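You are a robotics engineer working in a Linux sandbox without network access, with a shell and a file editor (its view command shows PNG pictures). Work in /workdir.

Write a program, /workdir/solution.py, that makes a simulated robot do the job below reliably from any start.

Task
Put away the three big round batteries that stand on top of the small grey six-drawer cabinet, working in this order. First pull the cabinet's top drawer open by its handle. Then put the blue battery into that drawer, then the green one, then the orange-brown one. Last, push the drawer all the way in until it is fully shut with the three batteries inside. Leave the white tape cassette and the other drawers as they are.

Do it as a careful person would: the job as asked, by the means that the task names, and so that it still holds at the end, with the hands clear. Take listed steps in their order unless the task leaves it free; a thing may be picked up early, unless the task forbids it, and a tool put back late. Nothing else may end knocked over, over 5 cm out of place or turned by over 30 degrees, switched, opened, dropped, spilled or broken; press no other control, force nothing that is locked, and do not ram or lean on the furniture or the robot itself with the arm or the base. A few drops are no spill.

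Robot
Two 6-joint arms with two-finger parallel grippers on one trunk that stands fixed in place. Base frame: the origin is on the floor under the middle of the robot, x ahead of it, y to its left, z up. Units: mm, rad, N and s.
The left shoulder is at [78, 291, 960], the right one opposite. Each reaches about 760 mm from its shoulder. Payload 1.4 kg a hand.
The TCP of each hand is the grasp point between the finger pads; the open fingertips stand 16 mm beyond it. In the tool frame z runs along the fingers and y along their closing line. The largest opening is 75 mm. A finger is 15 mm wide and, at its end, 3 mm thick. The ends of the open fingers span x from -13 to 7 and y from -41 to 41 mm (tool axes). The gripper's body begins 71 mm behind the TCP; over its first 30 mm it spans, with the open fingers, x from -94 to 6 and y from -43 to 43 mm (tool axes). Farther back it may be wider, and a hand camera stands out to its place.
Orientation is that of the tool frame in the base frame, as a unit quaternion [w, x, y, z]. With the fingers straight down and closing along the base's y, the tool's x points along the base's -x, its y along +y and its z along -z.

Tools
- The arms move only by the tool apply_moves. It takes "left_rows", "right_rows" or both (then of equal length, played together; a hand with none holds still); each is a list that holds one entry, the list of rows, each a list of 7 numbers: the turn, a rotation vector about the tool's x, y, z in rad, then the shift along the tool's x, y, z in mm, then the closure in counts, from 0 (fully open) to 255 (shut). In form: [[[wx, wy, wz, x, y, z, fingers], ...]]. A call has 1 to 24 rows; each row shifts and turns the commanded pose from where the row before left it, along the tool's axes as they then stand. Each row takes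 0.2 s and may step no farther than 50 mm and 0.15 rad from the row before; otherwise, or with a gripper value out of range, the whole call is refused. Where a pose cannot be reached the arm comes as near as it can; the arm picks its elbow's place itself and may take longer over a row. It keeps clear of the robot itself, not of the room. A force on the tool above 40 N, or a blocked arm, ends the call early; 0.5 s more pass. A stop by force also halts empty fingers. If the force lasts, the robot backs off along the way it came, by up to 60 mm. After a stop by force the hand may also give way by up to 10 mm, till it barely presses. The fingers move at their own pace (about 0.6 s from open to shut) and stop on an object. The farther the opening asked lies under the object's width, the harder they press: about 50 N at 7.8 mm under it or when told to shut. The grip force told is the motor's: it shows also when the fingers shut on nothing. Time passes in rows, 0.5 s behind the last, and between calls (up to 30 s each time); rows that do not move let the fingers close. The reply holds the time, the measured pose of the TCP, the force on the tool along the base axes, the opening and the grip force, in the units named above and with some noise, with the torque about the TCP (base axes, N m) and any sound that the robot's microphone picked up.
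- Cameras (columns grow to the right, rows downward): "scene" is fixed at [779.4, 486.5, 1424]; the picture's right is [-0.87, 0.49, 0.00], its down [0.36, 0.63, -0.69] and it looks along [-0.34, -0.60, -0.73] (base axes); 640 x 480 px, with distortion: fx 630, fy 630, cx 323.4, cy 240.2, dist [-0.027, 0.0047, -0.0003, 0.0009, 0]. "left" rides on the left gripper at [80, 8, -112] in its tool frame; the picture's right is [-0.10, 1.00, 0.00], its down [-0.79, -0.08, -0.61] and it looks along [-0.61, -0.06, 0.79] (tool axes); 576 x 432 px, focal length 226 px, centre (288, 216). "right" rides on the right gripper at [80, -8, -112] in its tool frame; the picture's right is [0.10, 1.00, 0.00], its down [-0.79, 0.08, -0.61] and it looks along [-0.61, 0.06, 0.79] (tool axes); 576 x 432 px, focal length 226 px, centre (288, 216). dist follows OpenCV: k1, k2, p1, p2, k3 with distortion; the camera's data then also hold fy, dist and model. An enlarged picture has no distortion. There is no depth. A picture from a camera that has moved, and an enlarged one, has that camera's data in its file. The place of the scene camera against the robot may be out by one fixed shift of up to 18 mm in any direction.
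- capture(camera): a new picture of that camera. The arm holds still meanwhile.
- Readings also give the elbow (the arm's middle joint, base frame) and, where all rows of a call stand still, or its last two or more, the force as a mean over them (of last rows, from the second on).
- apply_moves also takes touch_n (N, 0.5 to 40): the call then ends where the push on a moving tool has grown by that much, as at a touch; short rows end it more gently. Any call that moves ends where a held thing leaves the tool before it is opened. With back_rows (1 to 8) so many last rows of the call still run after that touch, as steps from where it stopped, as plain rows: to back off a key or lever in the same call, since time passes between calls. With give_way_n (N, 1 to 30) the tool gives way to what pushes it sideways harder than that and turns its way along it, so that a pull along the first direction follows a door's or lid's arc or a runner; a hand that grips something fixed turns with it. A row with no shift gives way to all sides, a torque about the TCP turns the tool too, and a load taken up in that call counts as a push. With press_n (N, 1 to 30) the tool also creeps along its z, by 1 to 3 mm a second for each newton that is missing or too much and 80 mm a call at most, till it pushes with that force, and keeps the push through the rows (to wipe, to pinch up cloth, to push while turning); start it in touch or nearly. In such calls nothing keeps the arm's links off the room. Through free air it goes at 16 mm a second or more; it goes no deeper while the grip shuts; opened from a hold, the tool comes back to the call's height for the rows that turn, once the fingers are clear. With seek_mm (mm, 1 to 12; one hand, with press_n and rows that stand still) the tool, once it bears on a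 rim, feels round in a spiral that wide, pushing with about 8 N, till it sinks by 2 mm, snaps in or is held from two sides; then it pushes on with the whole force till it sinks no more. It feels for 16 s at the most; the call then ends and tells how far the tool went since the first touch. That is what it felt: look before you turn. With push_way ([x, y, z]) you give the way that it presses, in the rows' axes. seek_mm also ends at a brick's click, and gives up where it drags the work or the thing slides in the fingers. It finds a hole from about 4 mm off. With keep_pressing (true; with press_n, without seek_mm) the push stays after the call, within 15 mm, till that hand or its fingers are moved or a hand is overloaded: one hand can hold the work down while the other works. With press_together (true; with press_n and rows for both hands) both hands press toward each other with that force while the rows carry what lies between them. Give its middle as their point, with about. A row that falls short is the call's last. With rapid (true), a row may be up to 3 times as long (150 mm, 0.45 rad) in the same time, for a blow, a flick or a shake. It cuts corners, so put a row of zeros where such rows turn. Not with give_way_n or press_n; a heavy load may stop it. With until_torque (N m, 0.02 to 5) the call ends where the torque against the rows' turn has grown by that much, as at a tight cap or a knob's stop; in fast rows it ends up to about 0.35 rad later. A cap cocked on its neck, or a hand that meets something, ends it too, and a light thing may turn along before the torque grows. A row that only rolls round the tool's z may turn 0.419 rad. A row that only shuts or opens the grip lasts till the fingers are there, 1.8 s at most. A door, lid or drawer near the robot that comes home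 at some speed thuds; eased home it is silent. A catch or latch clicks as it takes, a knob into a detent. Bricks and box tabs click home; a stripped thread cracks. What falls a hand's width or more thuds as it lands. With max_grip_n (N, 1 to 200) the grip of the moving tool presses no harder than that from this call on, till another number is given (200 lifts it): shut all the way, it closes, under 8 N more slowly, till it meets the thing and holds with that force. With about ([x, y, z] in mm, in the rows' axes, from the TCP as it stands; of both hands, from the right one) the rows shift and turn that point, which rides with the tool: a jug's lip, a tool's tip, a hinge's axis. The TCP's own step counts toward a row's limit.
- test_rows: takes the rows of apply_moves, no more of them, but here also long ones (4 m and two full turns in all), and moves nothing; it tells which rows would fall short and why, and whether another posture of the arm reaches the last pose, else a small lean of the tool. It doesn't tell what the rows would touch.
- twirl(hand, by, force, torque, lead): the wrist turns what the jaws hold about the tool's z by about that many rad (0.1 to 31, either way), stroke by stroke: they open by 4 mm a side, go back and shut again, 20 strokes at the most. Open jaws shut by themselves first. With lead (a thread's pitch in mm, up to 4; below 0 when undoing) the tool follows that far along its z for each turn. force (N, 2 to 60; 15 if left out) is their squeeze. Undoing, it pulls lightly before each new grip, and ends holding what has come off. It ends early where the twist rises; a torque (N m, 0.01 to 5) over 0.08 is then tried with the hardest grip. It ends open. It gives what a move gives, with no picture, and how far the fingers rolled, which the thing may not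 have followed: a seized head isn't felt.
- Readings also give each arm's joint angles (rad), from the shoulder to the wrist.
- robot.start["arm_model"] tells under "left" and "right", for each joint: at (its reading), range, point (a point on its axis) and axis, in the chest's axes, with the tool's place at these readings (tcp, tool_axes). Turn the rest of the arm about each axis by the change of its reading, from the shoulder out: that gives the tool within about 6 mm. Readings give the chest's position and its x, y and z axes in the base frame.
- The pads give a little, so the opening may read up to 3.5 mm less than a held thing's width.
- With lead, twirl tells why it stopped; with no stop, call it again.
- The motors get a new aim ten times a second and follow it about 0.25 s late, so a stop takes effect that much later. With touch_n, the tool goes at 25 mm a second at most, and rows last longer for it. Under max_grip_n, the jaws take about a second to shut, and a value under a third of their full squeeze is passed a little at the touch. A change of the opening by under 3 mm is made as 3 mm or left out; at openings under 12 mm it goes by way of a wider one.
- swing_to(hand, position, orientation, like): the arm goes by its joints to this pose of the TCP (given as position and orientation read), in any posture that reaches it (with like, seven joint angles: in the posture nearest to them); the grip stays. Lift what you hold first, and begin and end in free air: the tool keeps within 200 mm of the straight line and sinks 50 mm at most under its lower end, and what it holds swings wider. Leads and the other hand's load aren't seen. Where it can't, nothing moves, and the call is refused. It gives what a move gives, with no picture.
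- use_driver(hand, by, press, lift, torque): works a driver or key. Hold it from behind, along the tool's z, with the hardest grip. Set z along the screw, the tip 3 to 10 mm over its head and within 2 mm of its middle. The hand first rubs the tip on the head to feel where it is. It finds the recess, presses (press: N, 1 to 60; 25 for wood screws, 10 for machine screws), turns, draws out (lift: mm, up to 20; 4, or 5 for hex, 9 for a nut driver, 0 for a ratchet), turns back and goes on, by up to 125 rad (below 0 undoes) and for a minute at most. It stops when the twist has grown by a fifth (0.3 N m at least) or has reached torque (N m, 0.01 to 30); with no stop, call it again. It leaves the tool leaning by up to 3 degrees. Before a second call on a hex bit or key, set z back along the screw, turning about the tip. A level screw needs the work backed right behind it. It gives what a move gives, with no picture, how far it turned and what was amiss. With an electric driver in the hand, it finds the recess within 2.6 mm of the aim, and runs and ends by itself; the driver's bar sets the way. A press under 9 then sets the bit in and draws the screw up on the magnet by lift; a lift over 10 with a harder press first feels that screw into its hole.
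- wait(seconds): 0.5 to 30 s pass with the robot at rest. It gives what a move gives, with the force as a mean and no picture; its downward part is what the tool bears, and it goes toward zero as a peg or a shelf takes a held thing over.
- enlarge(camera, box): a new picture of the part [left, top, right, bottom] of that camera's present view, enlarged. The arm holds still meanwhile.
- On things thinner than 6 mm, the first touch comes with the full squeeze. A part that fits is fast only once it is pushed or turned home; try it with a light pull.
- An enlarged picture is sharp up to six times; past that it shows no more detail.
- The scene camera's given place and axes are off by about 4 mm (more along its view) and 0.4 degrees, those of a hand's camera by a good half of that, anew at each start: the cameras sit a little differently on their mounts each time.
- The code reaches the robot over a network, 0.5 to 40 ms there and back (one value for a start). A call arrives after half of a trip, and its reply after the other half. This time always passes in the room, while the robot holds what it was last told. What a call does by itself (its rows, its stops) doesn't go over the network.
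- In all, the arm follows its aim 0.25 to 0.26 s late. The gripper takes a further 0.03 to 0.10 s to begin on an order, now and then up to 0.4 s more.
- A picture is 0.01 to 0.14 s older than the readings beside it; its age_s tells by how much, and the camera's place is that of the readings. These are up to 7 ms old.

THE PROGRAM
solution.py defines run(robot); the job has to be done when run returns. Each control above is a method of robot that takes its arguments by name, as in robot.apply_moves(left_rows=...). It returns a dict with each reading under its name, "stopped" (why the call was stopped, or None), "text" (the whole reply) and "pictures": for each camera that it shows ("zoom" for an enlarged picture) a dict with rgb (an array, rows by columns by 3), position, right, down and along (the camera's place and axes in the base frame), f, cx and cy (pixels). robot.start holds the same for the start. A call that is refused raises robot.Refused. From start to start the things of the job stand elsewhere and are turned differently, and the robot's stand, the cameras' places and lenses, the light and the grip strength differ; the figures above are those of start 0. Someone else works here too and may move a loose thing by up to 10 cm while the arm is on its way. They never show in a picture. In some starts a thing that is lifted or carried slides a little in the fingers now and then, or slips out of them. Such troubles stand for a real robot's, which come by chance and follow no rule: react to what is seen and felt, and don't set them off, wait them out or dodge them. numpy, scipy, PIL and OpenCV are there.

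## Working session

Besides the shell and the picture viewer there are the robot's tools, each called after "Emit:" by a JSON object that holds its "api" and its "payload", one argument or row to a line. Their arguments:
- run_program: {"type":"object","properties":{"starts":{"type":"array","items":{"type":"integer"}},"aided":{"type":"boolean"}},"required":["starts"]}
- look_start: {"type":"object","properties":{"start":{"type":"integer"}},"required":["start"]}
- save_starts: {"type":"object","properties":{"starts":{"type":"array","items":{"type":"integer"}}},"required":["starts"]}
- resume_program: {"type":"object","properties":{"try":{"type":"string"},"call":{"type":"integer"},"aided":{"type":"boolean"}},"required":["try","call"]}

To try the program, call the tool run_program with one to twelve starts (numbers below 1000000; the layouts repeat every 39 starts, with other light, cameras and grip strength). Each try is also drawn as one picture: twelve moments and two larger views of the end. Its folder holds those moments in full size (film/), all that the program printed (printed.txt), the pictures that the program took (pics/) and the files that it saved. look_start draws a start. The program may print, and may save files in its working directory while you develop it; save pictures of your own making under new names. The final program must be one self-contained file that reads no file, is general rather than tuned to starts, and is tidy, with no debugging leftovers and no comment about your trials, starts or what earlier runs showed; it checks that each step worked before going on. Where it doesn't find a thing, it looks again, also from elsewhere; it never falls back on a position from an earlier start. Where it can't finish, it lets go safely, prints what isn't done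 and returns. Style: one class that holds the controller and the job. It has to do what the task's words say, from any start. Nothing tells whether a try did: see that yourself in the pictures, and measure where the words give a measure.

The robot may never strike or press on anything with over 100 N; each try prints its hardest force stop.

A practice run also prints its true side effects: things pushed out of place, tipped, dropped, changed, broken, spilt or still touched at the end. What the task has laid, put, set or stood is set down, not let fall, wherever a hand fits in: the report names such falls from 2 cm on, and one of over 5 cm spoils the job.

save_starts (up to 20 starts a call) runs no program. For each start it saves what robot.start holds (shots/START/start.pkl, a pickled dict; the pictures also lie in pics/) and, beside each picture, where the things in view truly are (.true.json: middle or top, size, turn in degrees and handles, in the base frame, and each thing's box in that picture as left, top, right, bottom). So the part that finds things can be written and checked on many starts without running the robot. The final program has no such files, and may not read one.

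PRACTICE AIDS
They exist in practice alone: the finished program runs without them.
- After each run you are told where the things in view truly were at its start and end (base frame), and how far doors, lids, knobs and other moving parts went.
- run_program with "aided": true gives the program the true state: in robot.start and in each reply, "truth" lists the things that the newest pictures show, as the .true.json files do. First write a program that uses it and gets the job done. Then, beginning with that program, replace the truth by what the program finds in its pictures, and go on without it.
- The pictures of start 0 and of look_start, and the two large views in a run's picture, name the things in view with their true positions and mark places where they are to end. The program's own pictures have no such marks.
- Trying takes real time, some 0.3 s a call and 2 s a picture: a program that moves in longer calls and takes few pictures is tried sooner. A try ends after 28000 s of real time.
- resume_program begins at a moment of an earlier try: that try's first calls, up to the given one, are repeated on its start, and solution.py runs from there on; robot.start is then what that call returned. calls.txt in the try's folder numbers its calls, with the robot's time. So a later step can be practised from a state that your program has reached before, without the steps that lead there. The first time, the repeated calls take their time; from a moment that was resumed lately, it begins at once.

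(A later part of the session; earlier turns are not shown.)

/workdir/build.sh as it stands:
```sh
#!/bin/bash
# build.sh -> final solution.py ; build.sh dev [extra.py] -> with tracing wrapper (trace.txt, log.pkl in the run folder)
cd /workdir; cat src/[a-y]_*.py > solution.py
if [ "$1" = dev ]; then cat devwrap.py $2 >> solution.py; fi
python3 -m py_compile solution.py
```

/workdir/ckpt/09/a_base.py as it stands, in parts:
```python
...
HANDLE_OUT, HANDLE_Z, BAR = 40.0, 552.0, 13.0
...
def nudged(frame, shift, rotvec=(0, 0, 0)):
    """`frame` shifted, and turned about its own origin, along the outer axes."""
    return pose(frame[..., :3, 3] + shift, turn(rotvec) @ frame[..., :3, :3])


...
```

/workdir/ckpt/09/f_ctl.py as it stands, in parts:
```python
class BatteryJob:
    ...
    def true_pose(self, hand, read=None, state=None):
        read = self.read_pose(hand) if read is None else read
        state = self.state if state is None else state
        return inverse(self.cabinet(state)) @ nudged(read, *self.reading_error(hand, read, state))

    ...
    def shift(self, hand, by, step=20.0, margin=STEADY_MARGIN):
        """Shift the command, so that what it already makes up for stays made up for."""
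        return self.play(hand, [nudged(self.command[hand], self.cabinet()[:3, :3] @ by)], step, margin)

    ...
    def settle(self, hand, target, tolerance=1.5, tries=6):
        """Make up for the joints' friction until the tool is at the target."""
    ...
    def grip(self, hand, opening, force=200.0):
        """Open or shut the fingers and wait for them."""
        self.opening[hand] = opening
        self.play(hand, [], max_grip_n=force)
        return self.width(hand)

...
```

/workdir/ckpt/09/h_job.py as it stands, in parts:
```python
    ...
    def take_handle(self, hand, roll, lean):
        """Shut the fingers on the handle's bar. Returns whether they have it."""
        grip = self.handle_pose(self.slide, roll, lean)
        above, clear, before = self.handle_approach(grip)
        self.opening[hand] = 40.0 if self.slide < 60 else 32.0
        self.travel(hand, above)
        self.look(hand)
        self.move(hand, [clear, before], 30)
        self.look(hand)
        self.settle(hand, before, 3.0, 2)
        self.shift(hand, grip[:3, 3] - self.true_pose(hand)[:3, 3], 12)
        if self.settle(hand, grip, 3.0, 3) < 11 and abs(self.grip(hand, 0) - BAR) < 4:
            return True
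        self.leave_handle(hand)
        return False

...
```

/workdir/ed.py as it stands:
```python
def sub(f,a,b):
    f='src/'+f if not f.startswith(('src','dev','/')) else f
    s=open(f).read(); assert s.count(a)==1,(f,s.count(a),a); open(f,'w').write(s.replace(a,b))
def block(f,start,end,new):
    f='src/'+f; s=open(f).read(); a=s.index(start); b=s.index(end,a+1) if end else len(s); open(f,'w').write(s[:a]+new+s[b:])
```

Emit:
{"api": "run_program", "payload": {
  "starts": [157,162,166,172,192,194,55,46,58],
  "aided": true
}}

```text
start 157: the program ran to its end; ended at 352 s after 282 calls; force stops 0; side effects: none; picture: runs/058_start157/film.png
truly, at the start (base frame, mm): top manuals cabinet drawer middle [698.0, -70.0, 537.0], slid to 0.0 (shut 0.0, open 315.0); d cell middle [789.0, -197.0, 650.0], turned 92.0 degrees; d cell middle [621.0, -68.0, 650.0], turned 101.0 degrees; d cell middle [632.0, 19.0, 650.0], turned 133.0 degrees; dehumidifier power button middle [612.0, -515.0, 920.0], slid to -0.0 (shut 0.0, open 4.0)
truly, at the end (base frame, mm): top manuals cabinet drawer middle [698.0, -70.0, 537.0], slid to 0.0 (shut 0.0, open 315.0); d cell middle [776.0, -26.0, 545.0], turned 100.0 degrees; d cell middle [749.0, -106.0, 545.0], turned 120.0 degrees; d cell middle [704.0, -21.0, 545.0], turned 95.0 degrees; dehumidifier power button middle [612.0, -515.0, 920.0], slid to -0.0 (shut 0.0, open 4.0); furnace burner door middle [298.0, 543.0, 1160.0], turned to 0.0 degrees (shut 0.0, open 100.0)
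truly, parts that move: top manuals cabinet drawer slides from 0 (shut) to 315 (open) mm: 0 at the start, 0 to 245.3 on the way, 0 at the end; dehumidifier power button slides from 0 (shut) to 4 (open) mm: -0 at the start, -0 to -0 on the way, -0 at the end; second manuals cabinet drawer slides from 0 (shut) to 315 (open) mm: 0 at the start, 0 to 0 on the way, 0 at the end; third manuals cabinet drawer slides from 0 (shut) to 315 (open) mm: 0 at the start, 0 to 0 on the way, 0 at the end; fourth manuals cabinet drawer slides from 0 (shut) to 315 (open) mm: 0 at the start, 0 to 0 on the way, 0 at the end; fifth manuals cabinet drawer slides from 0 (shut) to 315 (open) mm: 0 at the start, 0 to 0 on the way, 0 at the end; furnace service switch turns from 0 (shut) to 50 (open) degrees: 50 at the start, 50 to 50 on the way, 50 at the end; furnace burner door turns from 0 (shut) to 100 (open) degrees: 0 at the start, 0 to 0 on the way, 0 at the end
Done: open the top drawer.
Done: put the blue battery in.
Done: put the green battery in.
Done: put the orange-brown battery in.
Done: shut the drawer.

start 162: the program ran to its end; ended at 286 s after 226 calls; force stops 1, the hardest at 55 N; side effects: none; picture: runs/058_start162/film.png
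truly, at the start (base frame, mm): top manuals cabinet drawer middle [748.0, 30.0, 537.0], slid to 0.0 (shut 0.0, open 315.0); d cell middle [656.0, -28.0, 650.0], turned 150.0 degrees; d cell middle [727.0, -1.0, 650.0], turned -89.0 degrees; d cell middle [675.0, 150.0, 650.0], turned 21.0 degrees; dehumidifier power button middle [662.0, -415.0, 920.0], slid to -0.0 (shut 0.0, open 4.0)
truly, at the end (base frame, mm): top manuals cabinet drawer middle [748.0, 30.0, 537.0], slid to 0.1 (shut 0.0, open 315.0); d cell middle [789.0, 21.0, 545.0], turned -173.0 degrees; d cell middle [731.0, 6.0, 545.0], turned -30.0 degrees; d cell middle [738.0, 50.0, 545.0], turned -40.0 degrees; furnace burner door middle [348.0, 643.0, 1160.0], turned to 0.0 degrees (shut 0.0, open 100.0); humidity dial middle [655.0, -620.0, 912.0], turned to 70.0 degrees (shut 0.0, open 140.0)
truly, parts that move: top manuals cabinet drawer slides from 0 (shut) to 315 (open) mm: 0 at the start, 0 to 225.5 on the way, 0.1 at the end; dehumidifier power button slides from 0 (shut) to 4 (open) mm: -0 at the start, -0 to -0 on the way, -0 at the end; furnace service switch turns from 0 (shut) to 50 (open) degrees: 50 at the start, 50 to 50 on the way, 50 at the end; second manuals cabinet drawer slides from 0 (shut) to 315 (open) mm: 0 at the start, 0 to 0 on the way, 0 at the end; third manuals cabinet drawer slides from 0 (shut) to 315 (open) mm: 0 at the start, 0 to 0 on the way, 0 at the end; fourth manuals cabinet drawer slides from 0 (shut) to 315 (open) mm: 0 at the start, 0 to 0 on the way, 0 at the end; humidity dial turns from 0 (shut) to 140 (open) degrees: 70 at the start, 70 to 70 on the way, 70 at the end; fifth manuals cabinet drawer slides from 0 (shut) to 315 (open) mm: 0 at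 the start, 0 to 0 on the way, 0 at the end
Done: open the top drawer.
Done: put the blue battery in.
Done: put the green battery in.
Done: put the orange-brown battery in.
Done: shut the drawer.

start 166: the program ran to its end; ended at 286 s after 232 calls; force stops 0; side effects: none; picture: runs/058_start166/film.png
truly, at the start (base frame, mm): top manuals cabinet drawer middle [698.0, 30.0, 537.0], slid to 0.0 (shut 0.0, open 315.0); d cell middle [705.0, 6.0, 650.0], turned 174.0 degrees; d cell middle [758.0, -67.0, 650.0], turned 51.0 degrees; d cell middle [634.0, 66.0, 650.0], turned -134.0 degrees; dehumidifier power button middle [612.0, -415.0, 920.0], slid to -0.0 (shut 0.0, open 4.0); furnace service switch middle [475.0, 598.0, 780.0], turned to 50.0 degrees (shut 0.0, open 50.0)
truly, at the end (base frame, mm): top manuals cabinet drawer middle [698.0, 30.0, 537.0], slid to 0.0 (shut 0.0, open 315.0); d cell middle [758.0, -16.0, 545.0], turned 154.0 degrees; d cell middle [692.0, 7.0, 545.0], turned 101.0 degrees; d cell middle [749.0, 67.0, 545.0], turned 169.0 degrees; dehumidifier power button middle [612.0, -415.0, 920.0], slid to -0.0 (shut 0.0, open 4.0); furnace burner door middle [298.0, 643.0, 1160.0], turned to 0.0 degrees (shut 0.0, open 100.0)
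truly, parts that move: top manuals cabinet drawer slides from 0 (shut) to 315 (open) mm: 0 at the start, 0 to 247 on the way, 0 at the end; dehumidifier power button slides from 0 (shut) to 4 (open) mm: -0 at the start, -0 to -0 on the way, -0 at the end; furnace service switch turns from 0 (shut) to 50 (open) degrees: 50 at the start, 50 to 50 on the way, 50 at the end; furnace burner door turns from 0 (shut) to 100 (open) degrees: 0 at the start, 0 to 0 on the way, 0 at the end; second manuals cabinet drawer slides from 0 (shut) to 315 (open) mm: 0 at the start, 0 to 0 on the way, 0 at the end; third manuals cabinet drawer slides from 0 (shut) to 315 (open) mm: 0 at the start, 0 to 0 on the way, 0 at the end; fourth manuals cabinet drawer slides from 0 (shut) to 315 (open) mm: 0 at the start, 0 to 0 on the way, 0 at the end; fifth manuals cabinet drawer slides from 0 (shut) to 315 (open) mm: 0 at the start, 0 to 0 on the way, 0 at the end
Done: open the top drawer.
Done: put the blue battery in.
Done: put the green battery in.
Done: put the orange-brown battery in.
Done: shut the drawer.

start 172: the program ran to its end; ended at 447 s after 376 calls; force stops 0; side effects: none; picture: runs/058_start172/film.png
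truly, at the start (base frame, mm): top manuals cabinet drawer middle [648.0, -170.0, 537.0], slid to 0.0 (shut 0.0, open 315.0); d cell middle [716.0, -147.0, 650.0], turned 177.0 degrees; d cell middle [783.0, -166.0, 650.0], turned 167.0 degrees; d cell middle [770.0, -97.0, 650.0], turned 155.0 degrees; dehumidifier power button middle [562.0, -615.0, 920.0], slid to -0.0 (shut 0.0, open 4.0); furnace service switch middle [425.0, 398.0, 780.0], turned to 50.0 degrees (shut 0.0, open 50.0); furnace burner door middle [248.0, 443.0, 1160.0], turned to 0.0 degrees (shut 0.0, open 100.0)
truly, at the end (base frame, mm): top manuals cabinet drawer middle [648.0, -170.0, 537.0], slid to 0.0 (shut 0.0, open 315.0); d cell middle [591.0, -144.0, 545.0], turned 117.0 degrees; dehumidifier power button middle [562.0, -615.0, 920.0], slid to -0.0 (shut 0.0, open 4.0); furnace service switch middle [425.0, 398.0, 780.0], turned to 50.0 degrees (shut 0.0, open 50.0); humidity dial middle [555.0, -820.0, 912.0], turned to 70.0 degrees (shut 0.0, open 140.0); furnace burner door middle [248.0, 443.0, 1160.0], turned to 0.0 degrees (shut 0.0, open 100.0)
truly, parts that move: top manuals cabinet drawer slides from 0 (shut) to 315 (open) mm: 0 at the start, 0 to 215.9 on the way, 0 at the end; dehumidifier power button slides from 0 (shut) to 4 (open) mm: -0 at the start, -0 to -0 on the way, -0 at the end; furnace service switch turns from 0 (shut) to 50 (open) degrees: 50 at the start, 50 to 50 on the way, 50 at the end; furnace burner door turns from 0 (shut) to 100 (open) degrees: 0 at the start, 0 to 0 on the way, 0 at the end; humidity dial turns from 0 (shut) to 140 (open) degrees: 70 at the start, 70 to 70 on the way, 70 at the end; second manuals cabinet drawer slides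 from 0 (shut) to 315 (open) mm: 0 at the start, 0 to 0 on the way, 0 at the end; third manuals cabinet drawer slides from 0 (shut) to 315 (open) mm: 0 at the start, 0 to 0 on the way, 0 at the end; fourth manuals cabinet drawer slides from 0 (shut) to 315 (open) mm: 0 at the start, 0 to 0 on the way, 0 at the end
Done: open the top drawer.
Done: put the blue battery in.
Done: put the green battery in.
Done: put the orange-brown battery in.
Done: shut the drawer.

start 192: the program ran to its end; ended at 303 s after 244 calls; force stops 0; side effects: none; picture: runs/058_start192/film.png
truly, at the start (base frame, mm): top manuals cabinet drawer middle [698.0, -20.0, 537.0], slid to 0.0 (shut 0.0, open 315.0); d cell middle [666.0, -110.0, 650.0], turned 92.0 degrees; d cell middle [729.0, 14.0, 650.0], turned 76.0 degrees; d cell middle [660.0, 63.0, 650.0], turned -31.0 degrees; dehumidifier power button middle [612.0, -465.0, 920.0], slid to -0.0 (shut 0.0, open 4.0); furnace service switch middle [475.0, 548.0, 780.0], turned to 50.0 degrees (shut 0.0, open 50.0)
truly, at the end (base frame, mm): top manuals cabinet drawer middle [698.0, -20.0, 537.0], slid to 0.0 (shut 0.0, open 315.0); d cell middle [742.0, -43.0, 545.0], turned 158.0 degrees; d cell middle [741.0, 3.0, 545.0], turned 17.0 degrees; d cell middle [677.0, -70.0, 545.0], turned -50.0 degrees; dehumidifier power button middle [612.0, -465.0, 920.0], slid to -0.0 (shut 0.0, open 4.0); furnace service switch middle [475.0, 548.0, 780.0], turned to 50.0 degrees (shut 0.0, open 50.0); humidity dial middle [605.0, -670.0, 912.0], turned to 70.0 degrees (shut 0.0, open 140.0); furnace burner door middle [298.0, 593.0, 1160.0], turned to 0.0 degrees (shut 0.0, open 100.0)
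truly, parts that move: top manuals cabinet drawer slides from 0 (shut) to 315 (open) mm: 0 at the start, 0 to 242.7 on the way, 0 at the end; dehumidifier power button slides from 0 (shut) to 4 (open) mm: -0 at the start, -0 to -0 on the way, -0 at the end; furnace service switch turns from 0 (shut) to 50 (open) degrees: 50 at the start, 50 to 50 on the way, 50 at the end; second manuals cabinet drawer slides from 0 (shut) to 315 (open) mm: 0 at the start, 0 to 0 on the way, 0 at the end; third manuals cabinet drawer slides from 0 (shut) to 315 (open) mm: 0 at the start, 0 to 0 on the way, 0 at the end; furnace burner door turns from 0 (shut) to 100 (open) degrees: 0 at the start, 0 to 0 on the way, 0 at the end; fourth manuals cabinet drawer slides from 0 (shut) to 315 (open) mm: 0 at the start, 0 to 0 on the way, 0 at the end; fifth manuals cabinet drawer slides from 0 (shut) to 315 (open) mm: 0 at the start, 0 to 0 on the way, 0 at the end
Done: open the top drawer.
Done: put the blue battery in.
Done: put the green battery in.
Done: put the orange-brown battery in.
Done: shut the drawer.

start 194: the program ran to its end; ended at 249 s after 202 calls; force stops 0; side effects: none; picture: runs/058_start194/film.png
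truly, at the start (base frame, mm): top manuals cabinet drawer middle [698.0, 30.0, 537.0], slid to 0.0 (shut 0.0, open 315.0); d cell middle [643.0, -82.0, 650.0], turned -109.0 degrees; d cell middle [745.0, -75.0, 650.0], turned 70.0 degrees; d cell middle [614.0, 129.0, 650.0], turned -118.0 degrees; dehumidifier power button middle [612.0, -415.0, 920.0], slid to -0.0 (shut 0.0, open 4.0)
truly, at the end (base frame, mm): top manuals cabinet drawer middle [698.0, 30.0, 537.0], slid to 0.0 (shut 0.0, open 315.0); d cell middle [735.0, -8.0, 545.0], turned -42.0 degrees; d cell middle [765.0, 76.0, 545.0], turned 88.0 degrees; d cell middle [697.0, 65.0, 545.0], turned -173.0 degrees; furnace service switch middle [475.0, 598.0, 780.0], turned to 50.0 degrees (shut 0.0, open 50.0); furnace burner door middle [298.0, 643.0, 1160.0], turned to 0.0 degrees (shut 0.0, open 100.0)
truly, parts that move: top manuals cabinet drawer slides from 0 (shut) to 315 (open) mm: 0 at the start, 0 to 234.9 on the way, 0 at the end; dehumidifier power button slides from 0 (shut) to 4 (open) mm: -0 at the start, -0 to -0 on the way, -0 at the end; furnace service switch turns from 0 (shut) to 50 (open) degrees: 50 at the start, 50 to 50 on the way, 50 at the end; second manuals cabinet drawer slides from 0 (shut) to 315 (open) mm: 0 at the start, 0 to 0 on the way, 0 at the end; third manuals cabinet drawer slides from 0 (shut) to 315 (open) mm: 0 at the start, 0 to 0 on the way, 0 at the end; fourth manuals cabinet drawer slides from 0 (shut) to 315 (open) mm: 0 at the start, 0 to 0 on the way, 0 at the end; fifth manuals cabinet drawer slides from 0 (shut) to 315 (open) mm: 0 at the start, 0 to 0 on the way, 0 at the end; furnace burner door turns from 0 (shut) to 100 (open) degrees: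 0 at the start, 0 to 0 on the way, 0 at the end
Done: open the top drawer.
Done: put the blue battery in.
Done: put the green battery in.
Done: put the orange-brown battery in.
Done: shut the drawer.

start 55: the program ran to its end; ended at 377 s after 299 calls; force stops 0; side effects: none; picture: runs/058_start55/film.png
truly, at the start (base frame, mm): top manuals cabinet drawer middle [648.0, -170.0, 537.0], slid to 0.0 (shut 0.0, open 315.0); d cell middle [716.0, -147.0, 650.0], turned 177.0 degrees; d cell middle [783.0, -166.0, 650.0], turned 167.0 degrees; d cell middle [770.0, -97.0, 650.0], turned 155.0 degrees; dehumidifier power button middle [562.0, -615.0, 920.0], slid to -0.0 (shut 0.0, open 4.0)
truly, at the end (base frame, mm): top manuals cabinet drawer middle [648.0, -170.0, 537.0], slid to 0.0 (shut 0.0, open 315.0); d cell middle [649.0, -163.0, 545.0], turned -130.0 degrees; dehumidifier power button middle [562.0, -615.0, 920.0], slid to -0.0 (shut 0.0, open 4.0); furnace service switch middle [425.0, 398.0, 780.0], turned to 50.0 degrees (shut 0.0, open 50.0); furnace burner door middle [248.0, 443.0, 1160.0], turned to 0.0 degrees (shut 0.0, open 100.0)
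truly, parts that move: top manuals cabinet drawer slides from 0 (shut) to 315 (open) mm: 0 at the start, 0 to 223.6 on the way, 0 at the end; dehumidifier power button slides from 0 (shut) to 4 (open) mm: -0 at the start, -0 to -0 on the way, -0 at the end; furnace burner door turns from 0 (shut) to 100 (open) degrees: 0 at the start, 0 to 0 on the way, 0 at the end; furnace service switch turns from 0 (shut) to 50 (open) degrees: 50 at the start, 50 to 50 on the way, 50 at the end; second manuals cabinet drawer slides from 0 (shut) to 315 (open) mm: 0 at the start, 0 to 0 on the way, 0 at the end; third manuals cabinet drawer slides from 0 (shut) to 315 (open) mm: 0 at the start, 0 to 0 on the way, 0 at the end; fourth manuals cabinet drawer slides from 0 (shut) to 315 (open) mm: 0 at the start, 0 to 0 on the way, 0 at the end; fifth manuals cabinet drawer slides from 0 (shut) to 315 (open) mm: 0 at the start, 0 to 0 on the way, 0 at the end
Done: open the top drawer.
Done: put the blue battery in.
Done: put the green battery in.
Done: put the orange-brown battery in.
Done: shut the drawer.

start 46: the program ran to its end; ended at 264 s after 220 calls; force stops 0; side effects: none; picture: runs/058_start46/film.png
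truly, at the start (base frame, mm): top manuals cabinet drawer middle [648.0, -70.0, 537.0], slid to 0.0 (shut 0.0, open 315.0); d cell middle [685.0, -49.0, 650.0], turned 162.0 degrees; d cell middle [638.0, -165.0, 650.0], turned -44.0 degrees; d cell middle [555.0, -43.0, 650.0], turned 92.0 degrees; furnace service switch middle [425.0, 498.0, 780.0], turned to 50.0 degrees (shut 0.0, open 50.0)
truly, at the end (base frame, mm): top manuals cabinet drawer middle [648.0, -70.0, 537.0], slid to 0.0 (shut 0.0, open 315.0); dehumidifier power button middle [562.0, -515.0, 920.0], slid to -0.0 (shut 0.0, open 4.0); furnace burner door middle [248.0, 543.0, 1160.0], turned to 0.0 degrees (shut 0.0, open 100.0)
truly, parts that move: top manuals cabinet drawer slides from 0 (shut) to 315 (open) mm: 0 at the start, 0 to 229.2 on the way, 0 at the end; furnace service switch turns from 0 (shut) to 50 (open) degrees: 50 at the start, 50 to 50 on the way, 50 at the end; furnace burner door turns from 0 (shut) to 100 (open) degrees: 0 at the start, 0 to 0 on the way, 0 at the end; second manuals cabinet drawer slides from 0 (shut) to 315 (open) mm: 0 at the start, 0 to 0 on the way, 0 at the end; third manuals cabinet drawer slides from 0 (shut) to 315 (open) mm: 0 at the start, 0 to 0 on the way, 0 at the end; fourth manuals cabinet drawer slides from 0 (shut) to 315 (open) mm: 0 at the start, 0 to 0 on the way, 0 at the end; fifth manuals cabinet drawer slides from 0 (shut) to 315 (open) mm: 0 at the start, 0 to 0 on the way, 0 at the end; dehumidifier power button slides from 0 (shut) to 4 (open) mm: -0 at the start, -0 to -0 on the way, -0 at the end
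Done: open the top drawer.
Done: put the blue battery in.
Done: put the green battery in.
Done: put the orange-brown battery in.
Done: shut the drawer.

start 58: the program ran to its end; ended at 485 s after 384 calls; force stops 0; side effects: none; picture: runs/058_start58/film.png
truly, at the start (base frame, mm): top manuals cabinet drawer middle [698.0, -20.0, 537.0], slid to 0.0 (shut 0.0, open 315.0); d cell middle [757.0, -75.0, 650.0], turned -73.0 degrees; d cell middle [664.0, -126.0, 650.0], turned -136.0 degrees; d cell middle [662.0, -45.0, 650.0], turned -52.0 degrees; dehumidifier power button middle [612.0, -465.0, 920.0], slid to -0.0 (shut 0.0, open 4.0)
truly, at the end (base frame, mm): top manuals cabinet drawer middle [698.0, -20.0, 537.0], slid to 0.0 (shut 0.0, open 315.0); d cell middle [768.0, -70.0, 545.0], turned -55.0 degrees; d cell middle [737.0, 12.0, 545.0], turned -163.0 degrees; d cell middle [695.0, -58.0, 545.0], turned 35.0 degrees; furnace service switch middle [475.0, 548.0, 780.0], turned to 50.0 degrees (shut 0.0, open 50.0); humidity dial middle [605.0, -670.0, 912.0], turned to 70.0 degrees (shut 0.0, open 140.0); furnace burner door middle [298.0, 593.0, 1160.0], turned to 0.0 degrees (shut 0.0, open 100.0)
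truly, parts that move: top manuals cabinet drawer slides from 0 (shut) to 315 (open) mm: 0 at the start, 0 to 235.5 on the way, 0 at the end; dehumidifier power button slides from 0 (shut) to 4 (open) mm: -0 at the start, -0 to -0 on the way, -0 at the end; furnace service switch turns from 0 (shut) to 50 (open) degrees: 50 at the start, 50 to 50 on the way, 50 at the end; furnace burner door turns from 0 (shut) to 100 (open) degrees: 0 at the start, 0 to 0 on the way, 0 at the end; second manuals cabinet drawer slides from 0 (shut) to 315 (open) mm: 0 at the start, 0 to 0 on the way, 0 at the end; third manuals cabinet drawer slides from 0 (shut) to 315 (open) mm: 0 at the start, 0 to 0 on the way, 0 at the end; fourth manuals cabinet drawer slides from 0 (shut) to 315 (open) mm: 0 at the start, 0 to 0 on the way, 0 at the end; fifth manuals cabinet drawer slides from 0 (shut) to 315 (open) mm: 0 at the start, 0 to 0 on the way, 0 at the end
Done: open the top drawer.
Done: put the blue battery in.
Done: put the green battery in.
Done: put the orange-brown battery in.
Done: shut the drawer.
```

```bash
cd /workdir; python3 chk.py 058 | cut -c1-900; grep -n "stopped" runs/058_start162/trace.txt | cut -c1-260
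```

```text
058_start46 | OK | ['r59:32.2', 'r69b18S:30.2', 'r32:30.3'] | weak1 F26 catch25/7 | 91:g moved (108, -95, 650)->(205, -105, 650) | 142:g moved (204, -106, 655)->(194, -107, 675)
058_start55 | OK | ['r59:31.5', 'r38:30.2', 'r73b9nS:30.6', 'r59:30.4', 'r73b7S:30.6', 'r63b10:30.4'] | weak3 F26 catch25/7 | 73:shift<lift<put<sto stopped in row 7 (right hand): the held thing left the tool; the comma | 73:b tilt (123, 10, 635, 90) | 73:still_held False
058_start58 | OK | ['r54:31.3', 'r59:30.6', 'r59:32.3', 'l73b7S:30.6', 'l59:30.9', 'l38:32.3', 'r44:32.3'] | weak1 F18 catch16/4 | 45:plan_borrow None | 80:plan_borrow None | 80:plan_borrow None | 116:plan_borrow None | 130:o moved (36, -38, 650)->(23, -44, 719) | 131:o moved (23, -44, 719)->(22, -44, 745) | 134:o tilt (152, -108, 743, 68) | 135:o moved (152, -108, 743)->(152, -108, 707) | 140:o moved (152, -108, 707)->(163, -107, 684) | 141:o moved (163, -107, 684)->(191, -101, 692) | 144:o moved (191, -101, 692)->(185, -108, 675) | 162:o moved (185, -108, 674)->(181, -92, 675)
058_start157 | OK | ['r38:32.1', 'l44:30.3', 'r77b-4S:30.6', 'r63b10:30.6', 'r32:32.4', 'l38:32.4'] | weak1 F22 catch20/5 | 43:plan_borrow None | 43:plan_borrow None | 73:plan_borrow None | 73:plan_borrow None | 108:plan_borrow None | 108:plan_borrow None
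058_start162 | OK | ['r54:32.4', 'r77b5S:30.8', 'r59:30.5', 'l44:32.4'] | weak1 F31 catch16/4 | 23:settle<take_handle stopped in row 2 (left hand): the force on the tool passed its limit a
058_start166 | OK | ['l66b15S:31.4', 'r73b7S:31.4', 'r59:30.5', 'l38:30.2'] | weak1 F14 catch12/3 | 82:b moved (124, -24, 650)->(109, -17, 667)
058_start172 | OK | ['r59:30.7', 'r73b5nS:30.7', 'r54S:30.4', 'r18:30.0', 'r73b4S:30.7', 'r54b10:30.4', 'r18:30.0'] | weak2 F14 catch14/4 | 174:g moved (203, -8, 652)->(192, -10, 676)
058_start192 | OK | ['r54:31.6', 'l49:32.4', 'l73b9S:32.4', 'l54:32.4', 'l38:32.0'] | weak0 F18 catch16/4
058_start194 | OK | ['r44:32.0', 'r69b11S:32.3', 'l32:32.0'] | weak1 F23 catch21/6 | 122:g moved (163, -104, 650)->(152, -107, 676)
26:23 25.2 l 4 settle<take_handle<open_drawer [-40.9   4.9 580.1] F [ 9 -6 -6] w 40.0 stopped in row 2 (left hand): the force on the tool passed its limit at 55 N (the readings are from after the stop); the commanded pose is now the measured one
```

```bash
cd /workdir; sed -n 1,45p runs/058_start162/trace.txt | cut -c1-200; grep -l "passed its limit" runs/05[3-8]*/trace.txt | while read f; do echo $f; grep "passed its limit" $f | cut -c1-190; done
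```

```text
   TRUTH {'slide': 0.0, 'cells': [(26, -58, 650, 0), (97, -31, 650, 0), (45, 120, 650, 0)]}
1 2.6 l 9 find_cabinet [371.4 140.  917.8] F [ 4 -1  1] w 75.1
2 4.7 r 8 find_cabinet [ 383.7 -164.4  918.4] F [3 3 1] w 75.1
  > calibrate 5 scene 86  0.0s
  > calibrate 5 left 154 [-0.   0.2  2.1] [-0.1  0.7  0.5  2.6  0.2  0.7] 0.4s
  > calibrate 5 right 139 [ 0.9 -9.3  1.7] [ 0.2  0.6  0.4  1.6 -0.5 -1.1] 0.4s
  > calibrate 5 scene 86  0.0s
  > calibrate 5 left 154 [-0.   0.2  2.1] [-0.1  0.7  0.5  2.6  0.2  0.7] 0.3s
  > calibrate 5 right 139 [ 0.9 -9.3  1.7] [ 0.2  0.6  0.4  1.6 -0.5 -1.1] 0.3s
  > find_cabinet [633.1  29. ] 0.4 err [ 3.1 -1. ] 2.8s
7 9.5 l 8 move<travel<park<survey<open_drawer [-222.5  291.4  913.7] F [-3 -1  0] w 75.1
9 11.3 r 6 move<travel<park<survey<open_drawer [-228.4 -296.   917.2] F [-4  1 -2] w 75.1
  > calibrate 10 scene 93  0.2s
  > calibrate 11 left 158 [-1.4  7.5  3.5] [0.2 0.  1.1 2.8 0.5 1.1] 0.2s
  > calibrate 12 right 150 [ 1.7 -9.1  4. ] [ 0.2  0.7  0.4  1.8 -0.9 -1.1] 0.3s
  > note_things b[ 25.8 -58.5 649.6] g[ 96.8 -31.1 649.7] o[ 44.7 120.4 649.6] cass [198.8   0.1 640. ] 1.6s
  > plan_handle left [ 90. -24.] 270.0 0.1s
16 17.0 l 13 move<travel<take_handle<open_drawer [-71.   14.6 751.1] F [-4  4  2] w 40.0
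  > calibrate 17 left 67 [0.1 7.9 3.5] [ 0.8 -0.1  1.   3.   0.7  1.5] 0.2s
18 19.6 l 9 move<take_handle<open_drawer [-59.9  13.6 591.8] F [-3  1  2] w 40.0
  > calibrate 19 left 59 [-0.5  7.3  2. ] [0.8 0.1 0.5 3.4 0.7 1.5] 0.2s
20 21.1 l 4 settle<take_handle<open_drawer [-60.4  15.2 588.2] F [ 1 -1 -1] w 40.0
21 22.5 l 4 settle<take_handle<open_drawer [-63.7  18.4 585.6] F [ 2 -2 -3] w 40.0
22 24.4 l 7 shift<take_handle<open_drawer [-39.1   4.  579.1] F [-17  10  24] w 40.2
   TRUTH 22 {'slide': -0.0, 'cells': [(26, -58, 650, 0), (97, -31, 650, 0), (45, 120, 650, 0)]}
23 25.2 l 4 settle<take_handle<open_drawer [-40.9   4.9 580.1] F [ 9 -6 -6] w 40.0 stopped in row 2 (left hand): the force on the tool passed its limit at 55 N (the readings are from after the stop); 
   TRUTH 23 {'slide': 0.0, 'cells': [(26, -58, 650, 0), (97, -31, 650, 0), (45, 120, 650, 0)]}
24 26.5 l 4 settle<take_handle<open_drawer [-38.2  -2.1 556.7] F [-5  3  4] w 40.0
25 27.8 l 4 settle<take_handle<open_drawer [-38.5  -1.8 555.4] F [ 1 -2  0] w 40.0
26 29.4 l 4 grip<take_handle<open_drawer [-40.4  -1.9 554. ] F [ 0 -1  1] w 12.2
   TRUTH 26 {'slide': -0.0, 'cells': [(26, -58, 650, 0), (97, -31, 650, 0), (45, 120, 650, 0)]}
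27 32.5 l 13 shift<unlatch<open_drawer [-46.8  -5.  554.5] F [15 -6 -9] w 11.1
   TRUTH 27 {'slide': 3.7, 'cells': [(26, -58, 650, 0), (97, -31, 650, 0), (45, 120, 650, 0)]}
28 34.4 l 7 shift<unlatch<open_drawer [-50.3  -5.7 554.2] F [14 -5 -6] w 11.1
   TRUTH 28 {'slide': 6.7, 'cells': [(26, -58, 650, 0), (97, -31, 650, 0), (45, 120, 650, 0)]}
29 36.4 l 7 shift<unlatch<open_drawer [-57.7  -6.  554.1] F [ 9 -2 -1] w 11.1
   TRUTH 29 {'slide': 13.5, 'cells': [(26, -58, 650, 0), (97, -31, 650, 0), (45, 120, 650, 0)]}
30 38.3 l 7 shift<unlatch<open_drawer [-68.   -5.9 553.9] F [4 1 0] w 11.1
   TRUTH 30 {'slide': 23.6, 'cells': [(26, -58, 650, 0), (97, -31, 650, 0), (45, 120, 650, 0)]}
31 43.6 l 24 open_drawer [-269.2   -4.5  554.2] F [2 1 0] w 11.6
   TRUTH 31 {'slide': 222.9, 'cells': [(26, -58, 650, 0), (97, -31, 650, 0), (45, 120, 650, 0)]}
32 45.0 l 4 leave_handle<open_drawer [-266.3   -3.1  554. ] F [ 0 -1  6] w 11.1
   TRUTH 32 {'slide': 221.6, 'cells': [(26, -58, 650, 0), (97, -31, 650, 0), (45, 120, 650, 0)]}
33 46.5 l 4 grip<leave_handle<open_drawer [-269.8   -4.   551.4] F [1 0 2] w 30.2
34 48.4 l 7 shift<leave_handle<open_drawer [-286.6   26.9  584. ] F [ 1 -2 -3] w 30.2
runs/057_start128/trace.txt
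279 350.8 r 8 shut_drawer [-39.3   2.4 552.7] F [-1 -1  0] w 11.5 heard: click stopped in row 5 (right hand): the force on the tool passed its limit at 40 N (the readings are from after the 
runs/058_start162/trace.txt
23 25.2 l 4 settle<take_handle<open_drawer [-40.9   4.9 580.1] F [ 9 -6 -6] w 40.0 stopped in row 2 (left hand): the force on the tool passed its limit at 55 N (the readings are from after t
```

```bash
cd /workdir; grep -h "shift<take_handle" runs/05[3-8]*/trace.txt | awk '{print}' | python3 -c "
import sys,re,numpy as np
R={'open':[],'shut':[]}
for l in sys.stdin:
    p=[float(x) for x in re.search(r'\[(.*?)\]',l)[1].split()]; f=[float(x) for x in re.search(r'F \[(.*?)\]',l)[1].split()]
    R['open' if 'open_dr' in l else 'shut'].append(p+[np.linalg.norm(f)])
np.set_printoptions(precision=1,suppress=True)
for k,v in R.items():
    v=np.array(v); print(k,len(v)); print(np.percentile(v,[0,10,50,90,100],axis=0)); print(v[np.argsort(-v[:,3])[:6]])
"
```

```text
open 40
[[-46.3  -3.9 550.7   3. ]
 [-42.1  -2.2 552.4   4.7]
 [-39.7  -0.3 555.1   6.4]
 [-37.5   2.7 558.7   7.8]
 [-36.    5.5 579.1  31.1]]
[[-39.1   4.  579.1  31.1]
 [-39.9   2.  555.4   9.8]
 [-40.7   1.9 554.1   8.1]
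 [-38.8  -1.5 554.1   8.1]
 [-39.5  -2.2 553.2   7.8]
 [-36.   -0.7 554.1   7.5]]
shut 35
[[-287.4   -3.5  552.     2.2]
 [-284.8   -0.7  553.     2.6]
 [-275.8    1.5  554.     3.2]
 [-256.8    3.1  555.4    3.7]
 [-212.8    5.1  561.1    4.4]]
[[-251.9    2.9  553.     4.4]
 [-284.5    1.1  553.7    4.1]
 [-259.8    0.7  554.     4.1]
 [-274.    -0.5  553.9    3.7]
 [-281.    -0.7  552.7    3.6]
 [-255.1    2.4  554.6    3.6]]
```

```bash
cd /workdir; cat > /tmp/e.py <<'E'
from ed import *
sub('h_job.py','''        self.settle(hand, before, 3.0, 2)
        self.shift(hand, grip[:3, 3] - self.true_pose(hand)[:3, 3], 12)
        if self.settle(hand, grip, 3.0, 3) < 11 and abs(self.grip(hand, 0) - BAR) < 4:
''','''        for goal in (nudged(grip, -30 * grip[:3, 2]), grip):
            self.shift(hand, (goal - self.true_pose(hand))[:3, 3], 12)
            miss = self.settle(hand, goal, 3.0, 3)
        if miss < 11 and abs(self.grip(hand, 0) - BAR) < 4:
''')
E
python3 /tmp/e.py; ./build.sh dev; sed -n '/note_things/p' runs/058_start55/trace.txt | cut -c1-150 | head -14; grep -n "TRUTH" runs/058_start55/trace.txt | sed -n '8,30p' | cut -c1-140
```

```text
  > note_things b[186.2  23.2 650. ] g[252.2   3.3 649.9] o[235.8  69.6 649.9] cass [333.9   0.9 640. ] 1.2s
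  > note_things b[187.5  25.2 649.9] g[252.5   3.2 649.8] o[235.8  68.8 650. ] cass [334.2   1.7 640. ] 0.8s
  > note_things b[186.8  23.3 650.1] g[252.2   2.8 649.8] o[244.5  75.1 649.4] cass [333.6   0.6 640. ] 0.7s
  > note_things b[125.1  10.7 636.4] L-168 g[252.4   2.7 649.9] o[239.6  72.2 649.8] cass [333.5   1.2 640. ] 1.3s
  > note_things b[124.2  10.8 636.3] L-167 g[252.2   2.8 649.8] o[242.8  75.  649.2] cass [333.6   0.5 640. ] 0.5s
  > note_things b[-61.2 -29.9 532.4] L-119 g[251.9   2.4 649.9] o[240.2  75.  650. ] cass [333.9   1.  640. ] 1.4s
  > note_things b[-61.3 -29.9 532.4] L-119 g[252.4   2.7 649.9] o[240.2  74.9 650. ] cass [333.4   1.1 640. ] 0.7s
  > note_things b[-61.6 -29.5 532.4] L-117 g[252.2   2.8 649.8] o[239.1  71.6 649.8] cass [334.    0.3 640. ] 0.4s
  > note_things b[-61.3 -29.2 532.5] L-116 g[206.2  -5.  649.8] o[238.7  70.8 649.8] cass [333.8   1.  640. ] 0.7s
  > note_things b[-61.3 -29.4 532.4] L-116 g[206.3  -5.2 649.9] o[243.5  75.8 649.4] cass [333.6   0.5 640. ] 0.5s
  > note_things b[-61.1 -29.7 532.5] L-117 g[-49.7  47.1 545.9] o[239.9  72.9 649.8] cass [333.8   1.  640. ] 1.2s
  > note_things b[-61.1 -30.3 532.5] L-117 g[-49.9  47.2 546. ] o[239.4  72.3 649.8] cass [333.7   1.  640. ] 0.6s
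  > note_things b[-61.3 -29.  532.4] L-116 g[-49.3  46.9 546. ] o[237.9  72.8 648.7] cass [333.6   0.6 640. ] 0.3s
  > note_things b[-61.3 -29.9 532.4] L-118 g[-49.7  46.6 545.9] o[199.5  61.  649.9] cass [333.7   1.  640. ] 1.3s
49:   TRUTH 41 {'slide': 2.4, 'cells': [(186, 23, 650, 0), (253, 4, 650, 0), (240, 73, 650, 0)]}
51:   TRUTH 42 {'slide': 48.5, 'cells': [(186, 23, 650, 0), (253, 4, 650, 0), (240, 73, 650, 0)]}
53:   TRUTH 43 {'slide': 223.3, 'cells': [(186, 23, 650, 0), (253, 4, 650, 0), (240, 73, 650, 0)]}
55:   TRUTH 44 {'slide': 223.6, 'cells': [(186, 23, 650, 0), (253, 4, 650, 0), (240, 73, 650, 0)]}
85:   TRUTH 71 {'slide': 223.6, 'cells': [(186, 22, 650, 0), (253, 4, 650, 0), (240, 73, 650, 0)]}
87:   TRUTH 72 {'slide': 223.6, 'cells': [(173, 18, 651, 3), (253, 4, 650, 0), (240, 73, 650, 0)]}
89:   TRUTH 73 {'slide': 223.6, 'cells': [(123, 10, 635, 90), (253, 4, 650, 0), (240, 73, 650, 0)]}
110:   TRUTH 89 {'slide': 223.6, 'cells': [(124, 7, 636, 90), (253, 4, 650, 0), (240, 73, 650, 0)]}
112:   TRUTH 90 {'slide': 223.6, 'cells': [(108, 4, 639, 87), (253, 4, 650, 0), (240, 73, 650, 0)]}
114:   TRUTH 91 {'slide': 223.6, 'cells': [(110, 4, 666, 87), (253, 4, 650, 0), (240, 73, 650, 0)]}
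118:   TRUTH 94 {'slide': 223.6, 'cells': [(-70, -29, 650, 88), (253, 4, 650, 0), (240, 73, 650, 0)]}
122:   TRUTH 97 {'slide': 223.6, 'cells': [(-74, -32, 648, 89), (253, 4, 650, 0), (240, 73, 650, 0)]}
124:   TRUTH 98 {'slide': 223.6, 'cells': [(-71, -30, 649, 90), (253, 4, 650, 0), (240, 73, 650, 0)]}
126:   TRUTH 99 {'slide': 223.6, 'cells': [(-69, -31, 549, 90), (253, 4, 650, 0), (240, 73, 650, 0)]}
129:   TRUTH 101 {'slide': 223.6, 'cells': [(-68, -31, 544, 90), (253, 4, 650, 0), (240, 73, 650, 0)]}
131:   TRUTH 102 {'slide': 223.6, 'cells': [(-67, -31, 534, 90), (253, 4, 650, 0), (240, 73, 650, 0)]}
133:   TRUTH 103 {'slide': 223.6, 'cells': [(-67, -31, 531, 90), (253, 4, 650, 0), (240, 73, 650, 0)]}
135:   TRUTH 104 {'slide': 223.4, 'cells': [(-62, -30, 531, 91), (253, 4, 650, 0), (240, 73, 650, 0)]}
137:   TRUTH 105 {'slide': 223.4, 'cells': [(-61, -30, 531, 90), (253, 4, 650, 0), (240, 73, 650, 0)]}
177:   TRUTH 146 {'slide': 223.4, 'cells': [(-61, -30, 531, 90), (254, 2, 650, 1), (240, 73, 650, 0)]}
179:   TRUTH 147 {'slide': 223.4, 'cells': [(-61, -30, 531, 90), (206, -6, 650, 0), (240, 73, 650, 0)]}
209:   TRUTH 173 {'slide': 223.4, 'cells': [(-61, -30, 531, 90), (206, -7, 650, 0), (240, 73, 650, 0)]}
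211:   TRUTH 174 {'slide': 223.4, 'cells': [(-61, -30, 531, 90), (196, -9, 659, 3), (240, 73, 650, 0)]}
```

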